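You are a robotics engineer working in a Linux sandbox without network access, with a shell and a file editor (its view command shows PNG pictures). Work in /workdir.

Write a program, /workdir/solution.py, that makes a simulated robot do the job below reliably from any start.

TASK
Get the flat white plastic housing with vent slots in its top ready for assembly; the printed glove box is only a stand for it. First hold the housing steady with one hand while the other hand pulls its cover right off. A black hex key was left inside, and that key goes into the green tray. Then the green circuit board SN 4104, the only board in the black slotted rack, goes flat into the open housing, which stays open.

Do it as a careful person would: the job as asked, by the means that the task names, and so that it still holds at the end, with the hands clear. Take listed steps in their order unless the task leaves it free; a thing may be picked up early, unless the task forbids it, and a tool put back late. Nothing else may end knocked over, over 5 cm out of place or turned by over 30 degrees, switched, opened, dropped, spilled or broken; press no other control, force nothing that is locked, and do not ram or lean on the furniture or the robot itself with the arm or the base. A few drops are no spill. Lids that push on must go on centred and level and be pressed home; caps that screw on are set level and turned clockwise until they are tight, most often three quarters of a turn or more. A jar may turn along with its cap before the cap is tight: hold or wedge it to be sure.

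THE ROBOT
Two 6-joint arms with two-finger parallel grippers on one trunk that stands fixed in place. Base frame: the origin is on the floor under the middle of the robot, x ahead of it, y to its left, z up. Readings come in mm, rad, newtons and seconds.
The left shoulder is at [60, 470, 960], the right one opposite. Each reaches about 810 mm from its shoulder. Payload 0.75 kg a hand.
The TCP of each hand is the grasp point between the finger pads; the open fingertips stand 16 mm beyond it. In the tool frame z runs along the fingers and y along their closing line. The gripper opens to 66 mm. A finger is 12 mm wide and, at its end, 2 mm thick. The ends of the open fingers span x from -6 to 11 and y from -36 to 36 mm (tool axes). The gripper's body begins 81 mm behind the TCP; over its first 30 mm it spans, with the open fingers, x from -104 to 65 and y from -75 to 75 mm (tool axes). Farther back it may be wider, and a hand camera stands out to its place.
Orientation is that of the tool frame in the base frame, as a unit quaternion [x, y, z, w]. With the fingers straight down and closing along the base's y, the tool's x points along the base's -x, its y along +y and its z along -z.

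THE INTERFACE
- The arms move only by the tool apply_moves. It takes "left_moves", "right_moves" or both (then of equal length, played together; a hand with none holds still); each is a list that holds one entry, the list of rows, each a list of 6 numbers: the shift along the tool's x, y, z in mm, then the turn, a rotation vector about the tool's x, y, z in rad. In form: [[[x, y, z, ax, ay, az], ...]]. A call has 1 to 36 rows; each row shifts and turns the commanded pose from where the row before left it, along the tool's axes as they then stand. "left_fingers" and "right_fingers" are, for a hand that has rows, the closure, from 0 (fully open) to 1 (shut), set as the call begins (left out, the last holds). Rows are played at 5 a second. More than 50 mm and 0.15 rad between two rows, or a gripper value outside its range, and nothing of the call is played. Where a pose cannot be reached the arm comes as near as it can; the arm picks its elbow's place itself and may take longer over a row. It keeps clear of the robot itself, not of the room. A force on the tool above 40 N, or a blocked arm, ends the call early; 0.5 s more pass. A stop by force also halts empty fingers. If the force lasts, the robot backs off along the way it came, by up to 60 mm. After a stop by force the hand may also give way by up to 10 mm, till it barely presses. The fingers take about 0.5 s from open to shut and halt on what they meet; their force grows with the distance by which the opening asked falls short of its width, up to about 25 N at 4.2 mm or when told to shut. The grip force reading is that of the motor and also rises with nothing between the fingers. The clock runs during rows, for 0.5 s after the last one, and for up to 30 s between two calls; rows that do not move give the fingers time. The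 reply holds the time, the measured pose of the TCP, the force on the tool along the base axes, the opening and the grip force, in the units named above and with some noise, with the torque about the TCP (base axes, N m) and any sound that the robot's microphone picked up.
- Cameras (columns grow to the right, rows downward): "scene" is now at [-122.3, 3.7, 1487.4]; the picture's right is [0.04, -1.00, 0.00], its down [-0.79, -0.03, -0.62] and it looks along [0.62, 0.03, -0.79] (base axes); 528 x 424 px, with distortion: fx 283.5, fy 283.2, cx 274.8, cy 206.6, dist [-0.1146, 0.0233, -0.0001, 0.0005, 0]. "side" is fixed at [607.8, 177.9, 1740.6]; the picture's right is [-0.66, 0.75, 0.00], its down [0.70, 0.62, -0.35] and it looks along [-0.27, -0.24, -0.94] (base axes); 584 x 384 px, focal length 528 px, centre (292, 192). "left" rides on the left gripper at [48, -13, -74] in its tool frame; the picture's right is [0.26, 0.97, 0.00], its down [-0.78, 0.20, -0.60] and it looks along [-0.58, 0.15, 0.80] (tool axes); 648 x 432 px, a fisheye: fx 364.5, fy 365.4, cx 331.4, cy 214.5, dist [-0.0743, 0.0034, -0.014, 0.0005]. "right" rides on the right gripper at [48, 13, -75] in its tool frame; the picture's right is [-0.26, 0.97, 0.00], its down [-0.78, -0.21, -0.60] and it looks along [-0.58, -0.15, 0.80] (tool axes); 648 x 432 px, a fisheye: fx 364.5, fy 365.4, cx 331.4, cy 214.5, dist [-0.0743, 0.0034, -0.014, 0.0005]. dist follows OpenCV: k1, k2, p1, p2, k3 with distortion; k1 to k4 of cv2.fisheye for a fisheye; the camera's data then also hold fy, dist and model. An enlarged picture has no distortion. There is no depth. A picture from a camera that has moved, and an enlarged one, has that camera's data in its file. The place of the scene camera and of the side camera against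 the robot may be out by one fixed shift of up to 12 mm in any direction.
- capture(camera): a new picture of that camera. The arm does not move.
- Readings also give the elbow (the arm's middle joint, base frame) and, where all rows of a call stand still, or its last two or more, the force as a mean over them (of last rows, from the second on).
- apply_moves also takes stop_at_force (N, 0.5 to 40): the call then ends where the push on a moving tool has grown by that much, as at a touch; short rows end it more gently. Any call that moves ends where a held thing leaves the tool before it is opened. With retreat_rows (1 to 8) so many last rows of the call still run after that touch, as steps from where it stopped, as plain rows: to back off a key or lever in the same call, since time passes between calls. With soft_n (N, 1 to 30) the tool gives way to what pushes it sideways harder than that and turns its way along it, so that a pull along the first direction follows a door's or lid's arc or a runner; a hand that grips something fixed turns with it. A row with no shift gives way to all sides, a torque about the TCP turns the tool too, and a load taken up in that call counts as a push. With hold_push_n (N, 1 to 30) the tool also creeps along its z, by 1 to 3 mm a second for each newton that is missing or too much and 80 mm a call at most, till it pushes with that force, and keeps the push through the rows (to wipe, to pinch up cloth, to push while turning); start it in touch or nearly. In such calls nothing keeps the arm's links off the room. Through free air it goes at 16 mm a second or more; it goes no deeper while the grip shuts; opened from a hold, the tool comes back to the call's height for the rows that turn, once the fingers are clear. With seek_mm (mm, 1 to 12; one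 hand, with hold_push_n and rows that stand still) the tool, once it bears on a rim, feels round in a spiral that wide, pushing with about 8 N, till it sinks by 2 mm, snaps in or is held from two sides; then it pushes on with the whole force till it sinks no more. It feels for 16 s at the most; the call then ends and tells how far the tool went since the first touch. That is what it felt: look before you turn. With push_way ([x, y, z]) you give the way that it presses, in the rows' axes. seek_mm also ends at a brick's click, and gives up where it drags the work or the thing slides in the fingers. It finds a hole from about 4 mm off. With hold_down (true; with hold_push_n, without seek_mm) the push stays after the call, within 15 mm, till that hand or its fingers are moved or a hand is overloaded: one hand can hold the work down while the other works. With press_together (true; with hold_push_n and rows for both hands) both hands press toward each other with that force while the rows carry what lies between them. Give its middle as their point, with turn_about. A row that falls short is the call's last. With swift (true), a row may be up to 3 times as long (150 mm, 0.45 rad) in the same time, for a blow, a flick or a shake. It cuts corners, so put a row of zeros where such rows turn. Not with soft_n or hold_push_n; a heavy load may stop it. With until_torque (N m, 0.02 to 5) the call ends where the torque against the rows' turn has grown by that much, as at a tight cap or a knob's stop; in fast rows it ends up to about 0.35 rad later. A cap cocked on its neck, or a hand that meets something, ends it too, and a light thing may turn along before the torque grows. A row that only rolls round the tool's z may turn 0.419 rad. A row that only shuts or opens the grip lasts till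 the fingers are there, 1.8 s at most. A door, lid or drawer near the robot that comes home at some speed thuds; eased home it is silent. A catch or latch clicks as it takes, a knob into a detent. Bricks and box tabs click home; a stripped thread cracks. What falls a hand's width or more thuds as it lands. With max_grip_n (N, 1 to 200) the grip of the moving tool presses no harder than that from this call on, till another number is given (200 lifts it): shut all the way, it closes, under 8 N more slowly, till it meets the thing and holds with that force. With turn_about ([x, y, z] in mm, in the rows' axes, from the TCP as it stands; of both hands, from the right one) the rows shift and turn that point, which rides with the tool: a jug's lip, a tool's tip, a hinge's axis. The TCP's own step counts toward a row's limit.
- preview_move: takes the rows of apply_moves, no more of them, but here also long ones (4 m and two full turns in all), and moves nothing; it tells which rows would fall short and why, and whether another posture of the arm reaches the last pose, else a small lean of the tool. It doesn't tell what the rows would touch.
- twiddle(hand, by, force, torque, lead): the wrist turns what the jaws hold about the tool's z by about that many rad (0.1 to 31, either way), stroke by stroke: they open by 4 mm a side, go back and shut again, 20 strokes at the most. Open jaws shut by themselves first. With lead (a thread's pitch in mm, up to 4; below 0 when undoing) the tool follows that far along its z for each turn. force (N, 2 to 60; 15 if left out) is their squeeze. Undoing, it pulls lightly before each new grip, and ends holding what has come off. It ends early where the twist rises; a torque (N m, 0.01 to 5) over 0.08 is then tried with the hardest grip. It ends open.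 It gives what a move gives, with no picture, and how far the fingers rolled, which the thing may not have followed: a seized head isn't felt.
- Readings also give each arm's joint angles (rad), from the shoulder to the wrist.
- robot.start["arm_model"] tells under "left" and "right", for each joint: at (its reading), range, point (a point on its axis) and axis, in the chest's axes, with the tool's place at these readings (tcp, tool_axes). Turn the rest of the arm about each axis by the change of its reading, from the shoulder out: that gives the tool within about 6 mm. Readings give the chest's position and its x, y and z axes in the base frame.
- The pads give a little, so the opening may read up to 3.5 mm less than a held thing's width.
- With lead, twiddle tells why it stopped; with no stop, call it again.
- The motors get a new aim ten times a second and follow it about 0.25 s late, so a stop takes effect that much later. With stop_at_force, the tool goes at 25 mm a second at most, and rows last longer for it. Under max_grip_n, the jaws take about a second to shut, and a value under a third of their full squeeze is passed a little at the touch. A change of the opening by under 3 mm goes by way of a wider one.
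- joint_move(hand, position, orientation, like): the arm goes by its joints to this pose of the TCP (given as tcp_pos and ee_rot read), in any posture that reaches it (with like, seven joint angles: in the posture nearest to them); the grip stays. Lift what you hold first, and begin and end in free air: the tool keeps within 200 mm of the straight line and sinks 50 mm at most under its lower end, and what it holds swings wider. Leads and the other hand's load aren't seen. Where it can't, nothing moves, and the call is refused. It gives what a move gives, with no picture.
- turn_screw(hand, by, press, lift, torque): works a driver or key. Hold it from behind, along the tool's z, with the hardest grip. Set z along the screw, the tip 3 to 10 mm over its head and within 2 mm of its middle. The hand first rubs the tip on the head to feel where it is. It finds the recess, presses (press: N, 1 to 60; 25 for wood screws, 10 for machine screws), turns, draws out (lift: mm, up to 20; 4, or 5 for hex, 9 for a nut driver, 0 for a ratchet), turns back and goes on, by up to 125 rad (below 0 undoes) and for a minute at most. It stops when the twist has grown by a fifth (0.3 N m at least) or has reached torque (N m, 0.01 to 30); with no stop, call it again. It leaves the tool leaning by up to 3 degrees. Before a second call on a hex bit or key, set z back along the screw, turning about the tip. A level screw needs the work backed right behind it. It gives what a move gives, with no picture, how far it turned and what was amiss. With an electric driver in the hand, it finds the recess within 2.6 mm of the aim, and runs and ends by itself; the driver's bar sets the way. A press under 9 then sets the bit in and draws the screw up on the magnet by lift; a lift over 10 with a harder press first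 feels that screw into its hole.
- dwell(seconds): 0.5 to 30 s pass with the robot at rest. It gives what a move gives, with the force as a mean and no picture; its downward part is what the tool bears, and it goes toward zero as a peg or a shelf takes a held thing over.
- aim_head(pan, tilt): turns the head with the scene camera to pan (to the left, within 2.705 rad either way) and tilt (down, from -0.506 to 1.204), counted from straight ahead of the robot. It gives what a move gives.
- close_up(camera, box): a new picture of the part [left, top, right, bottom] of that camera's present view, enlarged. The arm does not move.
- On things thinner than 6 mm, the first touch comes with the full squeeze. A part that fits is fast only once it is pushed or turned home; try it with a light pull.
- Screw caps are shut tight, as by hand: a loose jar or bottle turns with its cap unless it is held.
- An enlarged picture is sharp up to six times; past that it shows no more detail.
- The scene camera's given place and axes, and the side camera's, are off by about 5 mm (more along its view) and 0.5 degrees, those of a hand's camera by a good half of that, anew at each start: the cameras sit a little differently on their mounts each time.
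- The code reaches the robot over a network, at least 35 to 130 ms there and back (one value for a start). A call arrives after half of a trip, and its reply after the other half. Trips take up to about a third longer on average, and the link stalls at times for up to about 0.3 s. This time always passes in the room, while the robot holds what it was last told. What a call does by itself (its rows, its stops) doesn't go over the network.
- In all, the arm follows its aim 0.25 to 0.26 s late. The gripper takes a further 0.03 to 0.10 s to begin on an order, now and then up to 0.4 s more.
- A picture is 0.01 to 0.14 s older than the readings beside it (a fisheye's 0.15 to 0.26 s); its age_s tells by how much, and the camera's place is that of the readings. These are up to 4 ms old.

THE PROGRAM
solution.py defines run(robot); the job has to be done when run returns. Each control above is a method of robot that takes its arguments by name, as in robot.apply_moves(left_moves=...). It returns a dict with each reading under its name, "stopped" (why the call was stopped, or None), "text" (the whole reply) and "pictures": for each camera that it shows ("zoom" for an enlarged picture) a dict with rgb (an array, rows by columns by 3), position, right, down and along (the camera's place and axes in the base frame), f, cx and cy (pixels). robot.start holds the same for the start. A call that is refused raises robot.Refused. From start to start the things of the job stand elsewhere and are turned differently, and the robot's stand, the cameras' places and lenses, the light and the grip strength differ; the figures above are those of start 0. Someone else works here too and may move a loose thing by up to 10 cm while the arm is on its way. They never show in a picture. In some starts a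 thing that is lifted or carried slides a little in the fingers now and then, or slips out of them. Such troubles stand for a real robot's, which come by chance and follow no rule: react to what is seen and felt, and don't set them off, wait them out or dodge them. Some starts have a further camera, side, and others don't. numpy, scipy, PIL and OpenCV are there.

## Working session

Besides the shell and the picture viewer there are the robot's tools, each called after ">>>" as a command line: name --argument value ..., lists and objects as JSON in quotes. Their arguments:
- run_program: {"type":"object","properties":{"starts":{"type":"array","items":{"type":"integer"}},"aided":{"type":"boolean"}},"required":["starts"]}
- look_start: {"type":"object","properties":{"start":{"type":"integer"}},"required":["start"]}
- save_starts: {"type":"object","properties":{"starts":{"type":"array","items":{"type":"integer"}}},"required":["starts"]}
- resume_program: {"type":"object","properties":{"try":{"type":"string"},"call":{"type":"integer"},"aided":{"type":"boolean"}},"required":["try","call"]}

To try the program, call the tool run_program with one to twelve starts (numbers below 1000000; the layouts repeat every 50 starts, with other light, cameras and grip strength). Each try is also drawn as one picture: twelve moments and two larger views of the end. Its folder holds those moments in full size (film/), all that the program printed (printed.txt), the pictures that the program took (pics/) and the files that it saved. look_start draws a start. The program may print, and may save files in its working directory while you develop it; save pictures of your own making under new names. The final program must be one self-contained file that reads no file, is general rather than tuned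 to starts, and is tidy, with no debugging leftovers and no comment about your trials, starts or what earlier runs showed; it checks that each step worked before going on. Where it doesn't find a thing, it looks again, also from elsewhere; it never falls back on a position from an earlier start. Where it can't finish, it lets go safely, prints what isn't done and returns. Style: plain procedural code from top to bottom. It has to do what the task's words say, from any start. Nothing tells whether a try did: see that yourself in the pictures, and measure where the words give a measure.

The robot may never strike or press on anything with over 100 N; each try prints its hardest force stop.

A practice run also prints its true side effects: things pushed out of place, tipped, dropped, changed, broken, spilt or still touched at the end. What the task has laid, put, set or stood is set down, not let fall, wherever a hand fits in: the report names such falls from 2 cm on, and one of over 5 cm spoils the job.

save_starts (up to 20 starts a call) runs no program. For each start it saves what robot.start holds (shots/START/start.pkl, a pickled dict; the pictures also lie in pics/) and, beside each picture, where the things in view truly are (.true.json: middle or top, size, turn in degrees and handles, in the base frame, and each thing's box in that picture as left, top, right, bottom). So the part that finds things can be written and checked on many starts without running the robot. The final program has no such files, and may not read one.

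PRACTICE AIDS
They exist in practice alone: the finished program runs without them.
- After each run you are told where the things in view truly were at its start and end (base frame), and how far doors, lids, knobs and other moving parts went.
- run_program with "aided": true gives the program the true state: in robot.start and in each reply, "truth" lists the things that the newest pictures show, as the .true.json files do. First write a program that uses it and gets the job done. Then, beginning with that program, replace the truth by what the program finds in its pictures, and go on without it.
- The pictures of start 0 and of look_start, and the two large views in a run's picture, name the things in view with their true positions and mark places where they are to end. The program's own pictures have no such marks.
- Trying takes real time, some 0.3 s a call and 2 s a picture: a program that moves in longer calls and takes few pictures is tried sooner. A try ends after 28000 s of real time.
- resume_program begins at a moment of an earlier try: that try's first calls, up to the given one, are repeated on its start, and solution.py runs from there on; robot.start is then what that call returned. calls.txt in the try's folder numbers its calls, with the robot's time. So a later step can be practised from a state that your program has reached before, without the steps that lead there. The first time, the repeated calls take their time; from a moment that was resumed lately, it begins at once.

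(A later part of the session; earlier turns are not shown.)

```bash
cd /workdir && cat src/p1.py
```

```text
# ---------------------------------------------------------------- pictures

def project(camera, points):
    x, y, z = at(inv(camera['pose']), np.atleast_2d(points)).T
    k = camera.get('dist')
    if camera.get('model') == 'fisheye':
        radius = np.hypot(x, y) + 1e-9
        angle = np.arctan2(radius, z)
        scale = angle * np.polyval([k[3], k[2], k[1], k[0], 1], np.minimum(angle, 1.2) ** 2) / radius
    else:
        scale = 1 / np.maximum(z, 1e-3)
        if k is not None:
            scale = scale * np.polyval([k[4], k[1], k[0], 1], np.minimum((x * x + y * y) * scale ** 2, 2.5))
    return np.column_stack([camera['cx'] + camera['f'] * x * scale,
                            camera['cy'] + camera.get('fy', camera['f']) * y * scale])


def as_camera(picture):
    axes = np.column_stack([picture['right'], picture['down'], picture['along']])
    return dict(picture, pose=pose(axes, picture['position']), grey=picture['rgb'].astype(np.float32).mean(2))


def placed(name, camera):
    """The camera at its present place; that of a hand follows from the hand's corrected pose."""
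    return dict(camera, pose=hand_pose(name) @ ARMS[name]['mount']) if name in ARMS else camera


def capture(name):
    STATE['lenses'][name] = as_camera(STATE['robot'].capture(camera=name)['pictures'][name])
    return placed(name, STATE['lenses'][name])


def close_up(name, centre, radius):
    """An enlarged picture of what lies within radius of centre, or None if that is out of view."""
    lens = placed(name, STATE['lenses'][name])
    middle = project(lens, centre)[0]
    half = lens['f'] * np.arctan(radius / norm(centre - lens['pose'][:3, 3]))
    size = np.array(lens['rgb'].shape[1::-1])
    box = np.concatenate([np.clip(middle - half, 0, size), np.clip(middle + half, 0, size)])
    if min(box[2:] - box[:2]) < 20:
        return None
    reply = STATE['robot'].close_up(camera=name, box=[int(edge) for edge in box])
    return placed(name, as_camera(reply['pictures']['zoom']))


def plan_view(camera, frame, half, scale, layer='grey'):
    """The picture redrawn on the frame's xy plane, scale pixels to the mm: rows along its x, columns along its y."""
    steps = (np.arange(int(2 * half * scale)) + 0.5) / scale - half
    x, y = np.meshgrid(steps, steps, indexing='ij')
    pixels = project(camera, at(frame, np.column_stack([x.ravel(), y.ravel(), 0 * x.ravel()])))
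    return cv2.remap(camera[layer], np.clip(pixels, -9, 9999).astype(np.float32).reshape(*x.shape, 2), None,
                     cv2.INTER_LINEAR)


def plan_points(frame, half, scale, cells):
    cells = np.atleast_2d(cells)
    return at(frame, np.column_stack([(cells + 0.5) / scale - half, np.zeros(len(cells))]))


def disc(pixels):
    return cv2.getStructuringElement(cv2.MORPH_ELLIPSE, (int(pixels) | 1,) * 2)


# ---------------------------------------------------------------- fitting a thing's edges to a picture

def edge(start, end, bright, step=3.0, trim=0.0):
    """Samples of a straight edge: point, direction, and the side that is brighter."""
    start, end = np.array(start, float), np.array(end, float)
    length, way = norm(end - start), unit(end - start)
    along = np.linspace(trim, length - trim, int((length - 2 * trim) / step) + 2)
    return np.column_stack([start + along[:, None] * way, np.tile([*way, *bright], (len(along), 1))])


def rectangle(x0, x1, y0, y1, z, inside, step, trim):
    """The edges of a rectangle that is brighter (inside 1) or darker (-1) than its surroundings."""
    sides = [([x0, y0, z], [x0, y1, z], X), ([x1, y0, z], [x1, y1, z], -X),
             ([x0, y0, z], [x1, y0, z], Y), ([x0, y1, z], [x1, y1, z], -Y)]
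    return np.vstack([edge(a, b, inside * way, step, min(trim, norm(np.subtract(b, a)) / 2.2)) for a, b, way in sides])


def seek_edges(camera, frame, edges, reach, either=False):
    """Looks across each sample for the strongest step in brightness within reach (mm)."""
    pixels = project(camera, at(frame, edges[:, :3]))
    along = project(camera, at(frame, edges[:, :3] + 0.1 * edges[:, 3:6])) - pixels
    along /= norm(along, axis=1, keepdims=True) + 1e-12
    across = along[:, ::-1] * [-1, 1]
    per_mm = 10 * ((project(camera, at(frame, edges[:, :3] + 0.1 * edges[:, 6:9])) - pixels) * across).sum(1)
    across *= np.sign(per_mm)[:, None]
    span = np.clip(reach * np.abs(per_mm), 1.5, 40)[:, None]
    steps = np.arange(-np.ceil(span.max()) - 2, np.ceil(span.max()) + 2.1, 0.5)
    lines = pixels[:, None] + steps[None, :, None] * across[:, None]
    profile = sum(map_coordinates(camera['grey'], (lines + aside * along[:, None]).T[::-1], order=1, cval=np.nan).T
                  for aside in (-1.5, 0, 1.5)) / 3
    slope = np.nan_to_num(2 * gaussian_filter1d(profile, 1.6, axis=1, order=1))
    slope = np.where(np.reshape(either, (-1, 1)), np.abs(slope), slope)
    peaks = (slope >= np.roll(slope, 1, 1)) & (slope >= np.roll(slope, -1, 1)) & (np.abs(steps) <= span)
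    best = np.clip(np.where(peaks, slope * (1 - 0.5 * (steps / span) ** 2), 0).argmax(1), 1, len(steps) - 2)
    before, top, after = (slope[np.arange(len(edges)), best + i] for i in (-1, 0, 1))
    offset = steps[best] + 0.25 * (before - after) / np.minimum(before - 2 * top + after, -1e-9)
    seen = peaks[np.arange(len(edges)), best] & (top > 1.2) & (np.abs(per_mm) > 0.25)
    return pixels + offset[:, None] * across, across, seen


def fit_pose(camera, frame, points, pixels, across, spread, stiffness):
    """Moves the frame till its points show at the pixels, measured across; stiffness holds back turns and shifts."""
    moved = np.zeros(6)
    for _ in range(6):
        world = at(frame, points)
        shown = project(camera, world)
        miss = ((pixels - shown) * across).sum(1)
        slope = np.column_stack([((project(camera, world + 0.01 * way) - shown) * across).sum(1) * 100
                                 for way in (X, Y, Z)])
        jacobian = np.hstack([np.cross(world - frame[:3, 3], slope), slope])
        weight = 1 / (1 + (miss / spread) ** 2) ** 2
        change = np.linalg.solve(jacobian.T @ (jacobian * weight[:, None]) + np.diag(stiffness),
                                 jacobian.T @ (weight * miss) - stiffness * moved)
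        moved += change
        frame = pose(Rotation.from_rotvec(change[:3]).as_matrix() @ frame[:3, :3], frame[:3, 3] + change[3:])
    return frame, miss


FREE = np.array([30, 30, 30, 1e-3, 1e-3, 1e-3])
HARDLY_TURNED = np.array([1e4, 1e4, 1e4, 0.05, 0.05, 0.05])
LEVEL = np.array([1e9, 1e9, 300, 0.05, 0.05, 0.05])
ON_THE_LEVEL = np.array([1e9, 1e9, 300, 0.05, 0.05, 1e5])
SHIFTED_ONLY = np.array([1e9, 1e9, 1e9, 0.05, 0.05, 1e5])


def fit_edges(camera, frame, edges, reaches, stiffness=FREE, either=False):
    """Refines a pose by its edges. Returns it with the share of the samples in view that lie on an edge."""
    for reach in reaches:
        pixels, across, seen = seek_edges(camera, frame, edges, reach, either)
        if seen.sum() < 12:
            return frame, 0.0
        per_mm = camera['f'] / norm(frame[:3, 3] - camera['pose'][:3, 3])
        frame, miss = fit_pose(camera, frame, edges[seen, :3], pixels[seen], across[seen],
                               max(0.4, 0.25 * reach * per_mm), stiffness)
    in_view = np.all((pixels > 0) & (pixels < camera['grey'].shape[::-1]), axis=1)
    return frame, float((np.abs(miss) < max(1.0, 0.3 * per_mm)).sum() / max(in_view.sum(), 0.4 * len(edges)))


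def contrast(camera, frame, edges, shifts, limit):
    """For each shift of the frame, the mean step in brightness over its edges."""
    sides = []
    for side in (1, -1):
        points = at(frame, edges[:, :3] + side * edges[:, 6:9])[None] + shifts[:, None]
        pixels = project(camera, points.reshape(-1, 3))
        sides.append(map_coordinates(camera['grey'], pixels.T[::-1], order=1, cval=np.nan).reshape(len(shifts), -1))
    return np.clip(np.nan_to_num(sides[0] - sides[1]), -limit / 3, limit).mean(1)


def ridges(view, scale, width):
    """How much brighter each pixel is than the ground beside it, for things narrower than width."""
    grey = cv2.GaussianBlur(view.astype(np.float32).min(2), (0, 0), 0.5 * scale)
    return cv2.morphologyEx(grey, cv2.MORPH_TOPHAT, disc(width * scale))


def match_boxes(camera, plane, half, scale, features, boxes, headings):
    """Where on the plane a pattern of boxes (x0, x1, y0, y1, z, colour) matches the features best: score and pose."""
    layers = cv2.GaussianBlur(features(plan_view(camera, plane, half, scale, 'rgb'), scale), (0, 0), 1.5 * scale)
    sight = at(inv(plane), camera['pose'][:3, 3])
    results = []
    for angle in headings:
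        corners = [np.array([[x0, y0, z], [x0, y1, z], [x1, y1, z], [x1, y0, z]]) @ turn(Z, angle).T
                   - z * sight / sight[2] for x0, x1, y0, y1, z, _ in boxes]
        middle = int((np.abs(corners).max() + 4) * scale)
        pattern = np.zeros((2 * middle + 1, 2 * middle + 1, *layers.shape[2:]), np.uint8)
        for box, points in zip(boxes, corners):
            cv2.fillConvexPoly(pattern, (16 * (points[:, 1::-1] * scale + middle)).astype(np.int32), box[5], shift=4)
        pattern = cv2.GaussianBlur(pattern.astype(np.float32), (0, 0), 1.5 * scale)
        scores = cv2.matchTemplate(layers, pattern, cv2.TM_CCOEFF_NORMED)
        scores[cv2.matchTemplate(layers, pattern, cv2.TM_CCOEFF) < 0.02 * pattern.var() * pattern.size] = 0
        cell = np.add(np.unravel_index(scores.argmax(), scores.shape), middle)
        results.append((scores.max(), pose(plane[:3, :3] @ turn(Z, angle), plan_points(plane, half, scale, cell)[0])))
    return max(results, key=lambda result: result[0])


# ---------------------------------------------------------------- the hand's own fingers

FINGER_EDGES = np.vstack([line for side in (-1, 1) for line in (
    edge([-6.1, side * 33.2, -4], [-17, side * 36.05, -36], [-0.5, -0.8 * side, 0], 2),
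    edge([5.45, side * 36, -3], [10, side * 45.25, -25], [0.7, 0, 0.7], 2),
    edge([-3, side * 32.95, 0], [3, side * 32.95, 0], [0, -0.9 * side, 0.4], 1.5))])


def calibrate_mount(hand, picture):
    """Sets the camera's place on the hand by where the open fingers show. Tells whether they showed well."""
    camera = dict(picture, pose=ARMS[hand]['mount'], grey=60 * np.log(picture['grey'] + 15))
    steps = np.arange(-8, 8.1, 0.8)
    shifts = np.array([[a, b, c] for a in steps for b in steps for c in np.arange(-9, 9.1, 1.5)])
    shifts = shifts @ camera['pose'][:3, :3].T
    fingers = pose(origin=shifts[contrast(camera, pose(), FINGER_EDGES, shifts, 30).argmax()])
    fingers, share = fit_edges(camera, fingers, FINGER_EDGES, (1.5, 1, 0.7), HARDLY_TURNED)
    if share > 0.85:
        ARMS[hand]['mount'] = inv(fingers) @ camera['pose']
    return share > 0.85


# ---------------------------------------------------------------- the cover

HALF_DEPTH, HALF_WIDTH, WALL = 64.0, 71.5, 4.0
TRAY_HALF, TRAY_HEIGHT, TRAY_FLOOR, RACK_HEIGHT = 72.0, 25.0, 4.0, 60.0
RIM_Z, FLOOR_Z, STAND_Z, BENCH_Z = -6.0, -30.0, -34.0, -100.0
SLOT_ENDS = np.array([[x, y, 0] for y in np.arange(-30, 31, 6) for x in (-5, 45)])
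SLOT_EDGES = np.vstack([rectangle(-5, 45, y - 1, y + 1, 0, -1, 6, 2) for y in SLOT_ENDS[::2, 1]])
COVER_EDGES = np.vstack([SLOT_EDGES, rectangle(-63.5, 63.5, -71, 71, -0.7, 1, 4, 6)])


def find_slot_ends(camera, plane, half, scale=2):
    """The ends of eleven evenly spaced thin dark bars on a bright ground, or None."""
    view = cv2.GaussianBlur(plan_view(camera, plane, half, scale), (0, 0), 0.45 * scale)
    ground = cv2.morphologyEx(view, cv2.MORPH_CLOSE, disc(5 * scale))
    for level in (0.06, 0.03, 0.1, 0.015):
        dark = (ground - view > level * ground) & (ground > 90)
        _, labels, stats, _ = cv2.connectedComponentsWithStats(dark.astype(np.uint8))
        bars = []
        for label in np.flatnonzero((stats[:, 4] > 30 * scale ** 2) & (stats[:, 4] < 300 * scale ** 2)):
            cells = np.argwhere(labels == label)
            spread, ways = np.linalg.eigh(np.cov(cells.T / scale))
            way = ways[:, 1] * np.sign(ways[0, 1] + 1e-9)
            along = (cells - cells.mean(0)) @ way
            if 36 < np.ptp(along) / scale < 68 and spread[0] < 2.2:
                bars.append(plan_points(plane, half, scale, cells.mean(0) + np.outer([along.min(), along.max()], way)))
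        for bar in bars:
            way = unit(bar[1] - bar[0])
            offsets = np.mean(bars, 1) - bar.mean(0)
            aside = offsets @ np.cross(plane[:3, 2], way)
            row = np.flatnonzero((np.abs(offsets @ way) < 12) & (aside > -1) & (aside < 78))
            row = row[np.argsort(aside[row])]
            if len(row) == 11 and np.ptp(np.diff(aside[row])) < 2.5:
                return np.array(bars)[row].reshape(-1, 3)
    return None


def find_cover(camera, guess, half=140):
    """The pose of the middle of the cover's top, by its vent slots and outline, or None."""
    ends = None if camera is None else find_slot_ends(camera, guess, half)
    if ends is None:
        return None
    way = unit((ends[1::2] - ends[::2]).mean(0))
    axes = np.column_stack([way, np.cross(guess[:3, 2], way), guess[:3, 2]])
    cover = pose(axes, ends.mean(0) - axes @ SLOT_ENDS.mean(0))
    cover, _ = fit_pose(camera, cover, np.tile(SLOT_ENDS, (2, 1)), np.tile(project(camera, ends), (2, 1)),
                        np.repeat(np.eye(2), len(ends), 0), 1e3, FREE * 10)
    cover, share = fit_edges(camera, cover, SLOT_EDGES, (2, 1.2))
    return fit_edges(camera, cover, COVER_EDGES, (2.5, 1.5, 1))[0] if share > 0.4 else None


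# ---------------------------------------------------------------- the open housing

def rim_outline(inset, inside):
    """The edges of the housing's outline with its round corners, drawn in by inset."""
    x, y, radius = HALF_DEPTH - 8, HALF_WIDTH - 8, 8 - inset
    corners = [[*np.sign(way) * [x, y, 0] + radius * way + Z * RIM_Z, *np.cross(Z, way), *-inside * way]
               for way in turn(Z[None] * np.arange(0.5, 12)[:, None], 30) @ X]
    return np.vstack([rectangle(-x - radius, x + radius, -y - radius, y + radius, RIM_Z, inside, 3, radius), corners])


RIM_EDGES = np.vstack([rim_outline(0.3, 1), rim_outline(WALL, -1)])
RIGHT_WALL_EDGES = edge([-52, WALL - HALF_WIDTH, RIM_Z], [52, WALL - HALF_WIDTH, RIM_Z], -Y)


def find_right_wall(camera, housing, stiffness=ON_THE_LEVEL):
    """The housing's pose by the inner edge of the wall that the pushed cover has laid bare, or None."""
    if camera is None:
        return None
    edges = RIGHT_WALL_EDGES
    shifts = np.outer(np.arange(-10, 10.1, 0.5), housing[:3, 1])
    housing = shifted(housing, shifts[contrast(camera, housing, edges, shifts, 60).argmax()])
    housing, share = fit_edges(camera, housing, edges, (2.5, 1.5, 1), stiffness + [0, 0, 0, 1e3, 0, 0])
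    STATE['dbg'] = share
    return housing if share > 0.35 else None


def match_rim(camera, guess, slack):
    """Where in the plane of the guess, and rather near it, the edges match the white rim best: score and pose."""
    view = plan_view(camera, shifted(guess, Z * RIM_Z), slack + 100, 1)
    white = np.percentile(view, 98)
    slopes = np.dstack(np.gradient(cv2.GaussianBlur(np.maximum(view, 0.8 * white), (0, 0), 0.9)))
    matches = []
    for angle in np.arange(-12, 12.1, 1.5) if slack > 20 else (-1.5, 0, 1.5):
        scores = 0
        for point, _, bright in RIM_EDGES.reshape(-1, 3, 3) @ turn(Z, angle).T:
            row, column = (point[:2] + 100).astype(int)
            steps = slopes[row:row + 2 * slack + 1, column:column + 2 * slack + 1] @ bright[:2]
            scores = scores + np.clip(steps, -3, 3) + steps * (1.5 if abs(bright[0] * bright[1]) > 0.25 else 0.3)
        scores = scores * np.where(norm(np.indices(scores.shape) - slack, axis=0) < 16, 1, 0.75)
        shift = np.subtract(np.unravel_index(scores.argmax(), scores.shape), slack)
        matches.append((scores.max() / len(RIM_EDGES), guess @ pose(turn(Z, angle), [*shift, 0])))
    return max(matches, key=lambda match: match[0])


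def find_rim(camera, guess):
    """A score and the open housing's pose, level and at the height of the guess."""
    score, housing = match_rim(camera, guess, 110)
    return score, fit_edges(camera, housing, RIM_EDGES, (1.5, 1.2, 1), ON_THE_LEVEL)[0]


def find_rim_close_by(camera, guess):
    """The open housing's full pose within 15 mm of the guess, or None where its rim doesn't show clearly."""
    if camera is None:
        return None
    fits = [fit_edges(camera, match_rim(camera, shifted(guess, Z * rise), 15)[1], RIM_EDGES, (2, 1.5, 1))
            for rise in range(-9, 10, 3)]
    scores = [share * contrast(camera, housing, RIM_EDGES, np.zeros((1, 3)), 25)[0] for housing, share in fits]
    STATE['dbg'] = round(float(max(scores)), 1)
    return fits[np.argmax(scores)][0] if max(scores) > 7 else None


# ---------------------------------------------------------------- the key, the tray and room on the bench

KEY_EDGES = np.vstack([line for side in (-1, 1) for line in (
    edge([-22, 2.7 * side, 0], [55, 2.7 * side, 0], side * Y), edge([2.7 * side - 34, 12, 0], [2.7 * side - 34, 30, 0], side * X, 2))]
    + [edge([58, -1, 0], [58, 1, 0], X, 0.7), edge([-35, 32.5, 0], [-33, 32.5, 0], Y, 0.7)])
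KEY_LINES = np.array([[[x, y, 0] for x in range(-20, 55, 5)] for y in (0, -8, 8)])
KEY_MIDDLE = np.array([10.5, 15, 0])


def fit_key(camera, guess, stiffness=ON_THE_LEVEL):
    """The key's pose within some mm of the guess, or None."""
    if camera is None:
        return None
    steps = np.arange(-8, 8.1, 1.0)
    shifts = np.array([[x, y, 0] for x in steps for y in steps])
    key = shifted(guess, shifts[contrast(camera, guess, KEY_EDGES, shifts, 40).argmax()])
    camera = dict(camera, grey=camera['rgb'].max(2).astype(np.float32))
    key, share = fit_edges(camera, key, KEY_EDGES, (4, 3, 2, 1.5), stiffness)
    body, *sides = (np.median(map_coordinates(camera['grey'], project(camera, at(key, line)).T[::-1], order=1))
                    for line in KEY_LINES)
    STATE['dbg'] = round(share, 2), round(float(body)), round(float(min(sides)))
    return key if share > 0.55 and min(sides) > 1.3 * body + 10 else None


def find_key(camera, floor, within, stiffness=ON_THE_LEVEL):
    """The key's pose, or None. Its origin is on the long arm beside the centre of mass, its x runs to that arm's end."""
    if camera is None:
        return None
    half, scale = within + 60, 2
    plane = shifted(floor, Z * 2.5)
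    view = cv2.GaussianBlur(plan_view(camera, plane, half, scale, 'rgb').max(2).astype(np.float32), (0, 0), 1)
    ground = cv2.morphologyEx(view, cv2.MORPH_CLOSE, disc(14 * scale))
    _, labels, stats, _ = cv2.connectedComponentsWithStats((view < 0.65 * ground).astype(np.uint8))
    for label in np.flatnonzero((stats[:, 4] > 300 * scale ** 2) & (stats[:, 4] < 1500 * scale ** 2)):
        points = (np.argwhere(labels == label) + 0.5) / scale - half
        bands = []
        for angle in range(180):
            aside = points @ turn(Z, angle)[:2, 1]
            counts = np.convolve(np.bincount((2 * (aside - aside.min())).astype(int)), np.ones(14), 'same')
            bands.append((counts.max(), angle, aside.min() + counts.argmax() / 2))
        _, angle, middle = max(bands)
        along, aside = (points @ turn(Z, angle)[:2, :2]).T
        arm = np.abs(aside - middle) < 5
        if np.abs(points.mean(0)).max() < within and 60 < np.ptp(along[arm]) < 125 and 0.5 < arm.mean() < 0.97:
            ahead, left = np.sign(along[arm].mean() - along.mean()), np.sign(aside.mean() - aside[arm].mean())
            origin = [np.median(along[~arm]) + 34 * ahead, aside[arm].mean(), 0]
            key = fit_key(camera, plane @ pose(turn(Z, angle)) @ pose(np.diag([ahead, left, ahead * left]), origin), stiffness)
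            if key is not None:
                return key
    return None


def greenness(view):
    red, green, blue = cv2.GaussianBlur(view.astype(np.float32), (0, 0), 1).transpose(2, 0, 1)
    return (green - np.maximum(red, blue)) / (green + 20)


def find_tray(camera, plane, half):
    """The pose of the middle of the green tray's rim, taken to lie in the plane, or None."""
    if camera is None:
        return None
    green = greenness(plan_view(camera, plane, half, 1, 'rgb')) > 0.2
    green = cv2.morphologyEx(cv2.medianBlur(green.astype(np.uint8), 5), cv2.MORPH_CLOSE, disc(27))
    _, labels, stats, _ = cv2.connectedComponentsWithStats(green)
    for label in 1 + np.argsort(-stats[1:, 4])[:3]:
        middle, size, angle = cv2.minAreaRect(np.argwhere(labels == label))
        STATE['dbg'] = round(size[0]), round(size[1]), int(stats[label, 4])
        if 120 < min(size) and max(size) < 195 and stats[label, 4] > 11000:
            return pose(plane[:3, :3] @ turn(Z, angle), plan_points(plane, half, 1, middle)[0])
    return None


def green_around(camera, place, radius):
    """Whether the tray's green shows all round a place, wherever the black fingers and key don't hide it."""
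    view = plan_view(camera, pose(origin=place), radius, 1, 'rgb')
    open_view = (view.max(2) > 95) & (norm(np.indices(view.shape[:2]) - radius, axis=0) < radius)
    STATE['dbg'] = round(open_view.mean(), 2), round((greenness(view) > 0.2)[open_view].mean(), 3)
    return open_view.mean() > 0.3 and (greenness(view) > 0.2)[open_view].mean() > 0.93


def bench_room(camera, plane, half, scale):
    """For each cell of the plan view, how far the bare bench reaches round it. The plane's origin is on the bench."""
    view = cv2.GaussianBlur(plan_view(camera, plane, half, scale, 'rgb').astype(np.float32), (0, 0), 2.5 * scale)
    smooth = (cv2.morphologyEx(np.log(view + 20), cv2.MORPH_GRADIENT, disc(3)).max(2) < 0.06) & (view.min(2) > 50)
    smooth = cv2.morphologyEx(smooth.astype(np.uint8), cv2.MORPH_OPEN, disc(10 * scale))
    _, labels = cv2.connectedComponents(smooth, connectivity=4)
    near = norm(np.indices(smooth.shape) / scale - half, axis=0) < 220
    bench = labels == np.bincount(labels[near & (smooth > 0)], minlength=2).argmax()
    bench = cv2.morphologyEx(bench.astype(np.uint8), cv2.MORPH_CLOSE, disc(14 * scale))
    return cv2.distanceTransform(np.pad(bench, 1), cv2.DIST_L2, 5)[1:-1, 1:-1] / scale


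# ---------------------------------------------------------------- the circuit board

BOARD_DEPTH, BOARD_WIDTH, BOARD_THICKNESS = 55.0, 62.5, 1.6
BOARD_OUTLINE = rectangle(-BOARD_DEPTH, BOARD_DEPTH, -BOARD_WIDTH, BOARD_WIDTH, 0, 1, 4, 9)
SHIELDS = [(-46.1, -15.7, y - 17.06, y + 17.06) for y in (-22, 18.06)]
SHIELD_WINDOWS = [(x, x + 12.05, y, y + 13.9) for x0, _, y0, _ in SHIELDS
                  for x in (x0 + 2.1, x0 + 16.25) for y in (y0 + 2.1, y0 + 18.1)]
LABEL = (-10.8, -1.6, -40.1, -9.9)
CAN_EDGES = np.array([[x + 3.2 * way[0], y + 3.2 * way[1], 11, *np.cross(Z, way), *-way]
                      for x, y in ((12, 36), (35, 43), (15, -46)) for way in turn(Z[None] * np.arange(8)[:, None], 45) @ X])
BOARD_EDGES = np.vstack([BOARD_OUTLINE, CAN_EDGES, rectangle(*LABEL, 0, 1, 3, 1.5)]
                        + [rectangle(*shield, 3.8, 1, 3, 2) for shield in SHIELDS]
                        + [rectangle(*window, 3.8, -1, 4, 3) for window in SHIELD_WINDOWS])
BOARD_BOXES = ([(*shield, 4, (200, 0)) for shield in SHIELDS] + [(*window, 4, (0, 0)) for window in SHIELD_WINDOWS]
               + [(*LABEL, 0, (150, 0)), (-32, -8, 45, 54, 5, (200, 0)),
                  (3, 19, 7.5, 16.5, 8, (0, 250)), (4.5, 21.5, -10, -2, 8, (0, 250))])


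def board_features(view, scale):
    red, green, blue = view.astype(np.float32).transpose(2, 0, 1)
    yellow = np.clip((np.minimum(red, green) - blue) / (green + 30) - 0.15, 0, 0.35) / 0.35
    return np.dstack([2 * np.minimum(ridges(view, scale, 13), 100), 250 * yellow])


def find_board(camera, guess, half, rises=(0,), headings=range(0, 360, 8), stiffness=FREE):
    """The pose of the middle of the board's top, by its shield frames, label and yellow capacitors, or None."""
    def match(planes, half, scale, headings):
        return max((match_boxes(camera, plane, half, scale, board_features, BOARD_BOXES, headings) for plane in planes),
                   key=lambda result: result[0])

    if camera is None:
        return None
    _, board = match([guess @ pose(origin=Z * rise) for rise in rises], half, 0.8, headings)
    sight = (board[:3, 3] - camera['pose'][:3, 3]) / 30
    score, board = match([shifted(board, step * sight) for step in range(-2, 3)], 90, 1.2, range(-4, 5, 2))
    either = np.arange(len(BOARD_EDGES)) < len(BOARD_OUTLINE)
    fits = [fit_edges(camera, board, BOARD_EDGES, (2.5, 2.5, 2, 1.2, 1.2), stiffness, either)]
    for lean in (24, 12, 9, 9, 6, 6, 4) if stiffness is FREE and score > 0.38 else ():
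        if fits[-1][1] > 0.8:
            break
        leaning = [board @ pose(turn(axis, angle)) for axis in (X, Y) for angle in (-lean, lean)] + [board]
        better = match([shifted(plane, lean / 9 * step * sight) for plane in leaning for step in (-1, -0.5, 0, 0.5, 1)],
                       90, 1, np.linspace(-lean, lean, 2 * (lean // 8) + 3))
        if better[0] > score + 0.002:
            score, board = better
            fits.append(fit_edges(camera, board, BOARD_EDGES, (2.5, 2.5, 2, 1.2, 1.2), stiffness, either))
    board, share = max(fits, key=lambda fit: fit[1])
    STATE['dbg'] = round(float(score), 2), round(share, 2), len(fits)
    return board if score > 0.4 and share > 0.3 else None
```

```bash
cd /workdir && cat src/p3.py src/dev.py lg.sh ls.sh sv.py
```

```text
# ---------------------------------------------------------------- looking round

def set_up(robot):
    STATE.update(robot=robot, reply=robot.start, heard=[], top=shoulder('left')[2] - 35, surveyed=False, cover=None,
                 key_fell=False, failed_spans=[],
                 lenses={name: as_camera(picture) for name, picture in robot.start['pictures'].items()})
    for hand in SIDE:
        joints = read_joints(hand)
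        ARMS[hand] = dict(order=joints + JOINT_SAG, aim=joints, way=np.zeros(6, int), stiction=np.zeros(2),
                          loaded=False, stopped=False, closure=0.0,
                          mount=inv(read_pose(hand)) @ STATE['lenses'][hand]['pose'])
        forget_errors(hand)


def park(hand):
    home = pose(pointing(0, 90), [230, -560 * SIDE[hand], 1120])
    if norm(tip(hand) - home[:3, 3]) > 30:
        travel(hand, home)


def check_cameras():
    """Each hand's camera looks at its open fingers, from further places if the ground behind them is too dark."""
    for hand in SIDE:
        park(hand)
        brightest = 0
        for ahead, inward in ((0, 0), (40, -60), (40, 90), (80, 200)):
            move(hand, pose(pointing(0, 90), [230 + ahead, (inward - 560) * SIDE[hand], 1120]), width=OPENING)
            picture = capture(hand)
            brightest = np.maximum(brightest, picture['grey'])
            if calibrate_mount(hand, dict(picture, grey=brightest)):
                break
        park(hand)
    return True


def scene_close_up(centre, radius):
    """Turns the head to a place and enlarges it."""
    way = centre - STATE['lenses']['scene']['pose'][:3, 3]
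    STATE['robot'].aim_head(pan=float(np.arctan2(way[1], way[0])), tilt=float(np.arctan2(-way[2], norm(way[:2]))))
    capture('scene')
    return close_up('scene', centre, radius)


def survey_shut_housing():
    """Enlarges the brightest patches within reach till one shows the vent slots. Returns the housing's pose."""
    plane = pose(origin=[430, 0, shoulder('left')[2] - 60])
    for head_tilt in (0.85, 0.7, 1.0, 0.85):
        STATE['robot'].aim_head(pan=0.0, tilt=head_tilt)
        whiteness = cv2.blur(plan_view(capture('scene'), plane, 300, 0.25, 'rgb').min(2).astype(np.float32), (24, 24))
        whiteness -= 0.3 * norm(np.indices(whiteness.shape) - len(whiteness) / 2, axis=0)
        for _ in range(6):
            cell = np.unravel_index(whiteness.argmax(), whiteness.shape)
            guess = pose(origin=plan_points(plane, 300, 0.25, np.array(cell))[0])
            cover = find_cover(scene_close_up(guess[:3, 3], 140), guess)
            if cover is not None:
                camera = scene_close_up(cover[:3, 3], 110)
                closer = find_cover(camera, levelled(cover))
                cover = cover if closer is None else closer
                if not STATE['surveyed']:
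                    STATE.update(top=cover[2, 3], surveyed=True)
                sight = (cover - camera['pose'])[:3, 3]
                return shifted(levelled(cover), sight * (STATE['top'] - cover[2, 3]) / sight[2])
            cv2.circle(whiteness, cell[::-1], 28, 0, -1)
    raise RuntimeError('the housing with its vent slots is not in sight')


def survey_open_housing():
    """The open housing's pose by the scene camera, whose view the hands must leave free."""
    guess, found = STATE['housing'], []
    for ahead in (0, -30, 30):
        found.append(find_rim(scene_close_up(at(guess, [ahead, 0, 0]), 180), guess))
        score, housing = max(found, key=lambda result: result[0])
        if score > 3.5:
            break
    if score < 1:
        raise RuntimeError('the open housing is not in sight')
    STATE['housing'] = housing
    return housing


def survey_tray(housing):
    for aside, half in ((270, 260), (100, 520)):
        plane = shifted(housing, [0, aside, BENCH_Z + TRAY_HEIGHT / 2])
        tray = find_tray(scene_close_up(plane[:3, 3], half), plane, half)
        if tray is not None:
            return shifted(tray, Z * TRAY_HEIGHT / 2)
    raise RuntimeError('the green tray is not in sight')


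def survey_board(housing):
    """The board's pose by the scene camera, looked for ever more widely on the right hand's side, and the picture."""
    for ahead, aside, half in ((30, -290, 280), (0, -100, 280), (0, -480, 280)):
        plane = shifted(housing, [ahead, aside, BENCH_Z + RACK_HEIGHT / 2])
        camera = scene_close_up(plane[:3, 3], half)
        board = find_board(camera, plane, half + 30)
        if board is not None:
            return levelled(board) if tilt(board) < 5 else board, camera
    raise RuntimeError('the circuit board is not in sight')


def view_poses(hand, axes, target, floor):
    """Hand poses with these axes, above floor, from which the camera sees the target past the fingers."""
    for aside in (0, -14, 14, -26, 26):
        for ahead in (17, 10, 26, 36):
            for distance in (200, 170, 150, 230, 260):
                sight = axes @ unit([-np.tan(np.radians(ahead)), np.tan(np.radians(aside - 7 * SIDE[hand])), 1])
                view = pose(axes, target - distance * sight - axes @ ARMS[hand]['mount'][:3, 3])
                if view[2, 3] > floor:
                    yield view


def go_to_view(hand, axes, target, floor, width=OPENING, load=NOTHING):
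    for reach in (570, FULL_REACH - 6):
        view = first_reachable(hand, view_poses(hand, axes[:3, :3], target, floor), reach)
        if view is not None:
            return travel(hand, view, width, load)
    raise RuntimeError(f'the {hand} hand cannot get a view of {target.round()}')


def wall_axes(pitch, lean):
    """Fingers astride a wall that runs along x, dipping by pitch in its plane and leaning across it; camera on top."""
    return turn(X, lean) @ pointing(0, pitch, 180)


def lowest_corner(axes):
    return 4.85 * abs(axes[2, 0])


def housing_boxes(housing, thing, margin=3):
    """What the hand has to keep out of: for a thing in the housing its walls, else all of it and its stand."""
    top = RIM_Z + margin
    if np.all(np.abs((inv(housing) @ thing)[:2, 3]) < [HALF_DEPTH, HALF_WIDTH]):
        x, y = HALF_DEPTH - WALL - margin, HALF_WIDTH - WALL - margin
        return [(housing, -x - 25, -x, -y, y, top), (housing, x, x + 25, -y, y, top),
                (housing, -x - 25, x + 25, -y - 25, -y, top), (housing, -x - 25, x + 25, y, y + 25, top),
                (housing, -400, 400, -400, 400, STAND_Z + margin)]
    x, y = HALF_DEPTH + margin, HALF_WIDTH + margin
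    return [(housing, -x, x, -y, y, top), (housing, -x - 10, x + 10, -y - 60, y + 60, STAND_Z)]


import sys, pickle, traceback, time
np.set_printoptions(precision=1,suppress=True,linewidth=220)
TRUTH={}; SAVED=[]; SHOWN={}
def upd(r):
    for t in r.get('truth',[]): TRUTH[t['name']]=t
SHORT={'board housing':'H','housing cover':'C','hex key':'K','circuit board':'B','pass tray':'T','board rack':'R','box of nitrile gloves':'G'}
def tr():
    out=[]
    for n,t in TRUTH.items():
        if 'centre' not in t: continue
        v=np.array([*t['centre'],t.get('yaw') or 0.,t.get('tilt') or 0.],float)
        if n not in SHOWN and n not in SHORT: SHOWN[n]=v
        if n not in SHOWN or np.abs(v-SHOWN[n]).max()>1.5:
            SHOWN[n]=v; out.append(f"{SHORT.get(n,n)}{[int(a) for a in v[:3]]}/{v[3]:.0f}/{v[4]:.0f}")
    return ' '.join(out)
def fmt(T): return None if T is None else f'{T[:3,3]} h{heading(T):.1f} t{tilt(T):.1f}'
class Spy:
    def __init__(s,r): s.r=r; s.start=r.start; s.Refused=r.Refused; s.n=0; upd(r.start)
    def __getattr__(s,name):
        def f(**k):
            r=getattr(s.r,name)(**k); s.n+=1; upd(r)
            if name in('capture','close_up'): print(f'#{s.n}',name,k)
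            return r
        return f
_drive=drive
JL=[]
def drive(hand,path,width=None,pressing=False,rest=1,**k):
    q0=read_joints(hand); o0=ARMS[hand]['order'].copy()
    n=len(STATE['heard']); ok=_drive(hand,path,width,pressing,rest,**k); r=STATE['reply']
    span=norm(at(read_pose(hand),-WRIST_TO_TIP)-shoulder(hand))
    print(f"#{STATE['robot'].n} {r['time_s']:.0f}s {hand[0]}{'P' if pressing else ''} n{len(path)} {tip(hand).round()} lag{forward(hand,ARMS[hand]['aim'])[:3,3]-read_pose(hand)[:3,3]} d{span:.0f} F{norm(r[hand+'_force']):.0f} op{opening(hand)}".replace('. ',' ').replace('.]',']'),tr(),*STATE['heard'][n:],('STOP '+r['stopped'] if r['stopped'] else '')[:90],'REACH' if 'out of reach' in r['text'] else '')
    JL.append(dict(hand=hand,raw=np.delete(r[hand+'_joint angles'],2),q0=q0,o0=o0,q=read_joints(hand),o=ARMS[hand]['order'].copy(),aim=ARMS[hand]['aim'].copy(),way=ARMS[hand]['way'].copy(),n=len(path),p=pressing,ok=ok))
    return ok
def keep(tag,camera,**k):
    SAVED.append(dict(tag=tag,cam={a:b for a,b in camera.items() if a!='grey'},truth=dict(TRUTH),hands={h:hand_pose(h) for h in ARMS},errors={h:ARMS[h]['errors'] for h in ARMS},top=STATE.get('top'),**k))
def _wrap(name):
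    f=globals()[name]
    def g(camera,*a,**k):
        r=f(camera,*a,**k)
        if camera is not None:
            T=r if isinstance(r,np.ndarray) and r.shape==(4,4) else None
            if name=='find_rim': T=r[1]; STATE['dbg']=round(float(r[0]),1)
            if name=='bench_room': keep(name,camera,args=a); return r
            print('  ',len(SAVED),name,fmt(T) if T is not None else r,str(STATE.pop('dbg',''))[:60].replace('np.float32','').replace('np.float64',''),tr()); keep(name,camera,seen=T,args=a,result=r)
        return r
    globals()[name]=g
for _n in [n for n in list(globals()) if (n.startswith('find_') or n in('fit_key','bench_room','green_around')) and n not in ('find_slot_ends',)]: _wrap(_n)
def _note(name,show=lambda r:r):
    f=globals()[name]
    def g(*a,**k):
        if show is None: print('==',name)
        r=f(*a,**k)
        if show: print('  =',name,show(r))
        return r
    g.__name__=name
    globals()[name]=g
for _n in ('open_housing','hold_housing','pull_cover','lay_cover','move_key','pick_key','place_key','move_board','pick_board','lower_board'): _note(_n,None)
_note('calibrate_mount'); _note('plan_board',lambda r:(r[0][:3,2],*r[1:])); _note('key_grip',lambda r:(r[0][:3,2],r[1])); _note('choose_cover_spot')
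_calibrate=calibrate
def calibrate(hand,seen,known):
    _calibrate(hand,seen,known); e=ARMS[hand]['errors']
    print('  = calibrate',hand,(seen-known)[:3,3],np.degrees(rotvec(seen@inv(known))),'->',np.degrees(e[:6]),e[6:])
_run=run
def run(robot):
    out=sys.stdout; sys.stdout=open('log.txt','w'); t=time.time()
    try: _run(Spy(robot))
    except Exception: traceback.print_exc(file=sys.stdout); print(traceback.format_exc()[-150:],file=out)
    finally:
        print('real time',time.time()-t); sys.stdout.close(); sys.stdout=out; pickle.dump(SAVED,open('saved.pkl','wb')); pickle.dump(JL,open('jl.pkl','wb'))
        print(*[l.strip()[:110] for l in open('log.txt') if l.startswith(('Trouble','Not done','Done'))],sep='\n')
#!/bin/bash
d=$(ls -d /workdir/runs/*_start$1 | tail -1); grep -v "close_up\|capture" $d/log.txt | sed 's/, /,/g; s/  */ /g; s/\[ /[/g; s/ \]/]/g; s/\. / /g; s/\.\]/]/g; s/find_//' | cut -c1-${2:-170}
#!/bin/bash
# short log: only looks, notes, and moves with events
./lg.sh $1 ${2:-170} | grep -v "^#.*op[0-9.]* *$"
import sys,pickle
from core import *
from mos import mos
def load(run): 
    L=pickle.load(open(f'/workdir/runs/{run}/saved.pkl','rb'))
    for e in L: e['cam']['grey']=e['cam']['rgb'].astype(np.float32).mean(2)
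    return L
def draw(c,T=None,E=None,col=(255,0,0),im=None):
    im=np.ascontiguousarray(c['rgb'].copy()) if im is None else im
    if T is not None:
        for u in project(c,at(T,E[:,:3])): 
            if abs(u).max()<5000: cv2.circle(im,(int(round(u[0])),int(round(u[1]))),1,col,-1)
    return im
if __name__=='__main__':
    L=load(sys.argv[1]); print([(i,e['tag']) for i,e in enumerate(L)])
    L=[L[int(i)] for i in sys.argv[4:]] or L
    mos([draw(e['cam'],e.get('seen',e.get('guess')),e.get('E',COVER_EDGES)) for e in L],int(sys.argv[2]),'a.png',float(sys.argv[3]))
```

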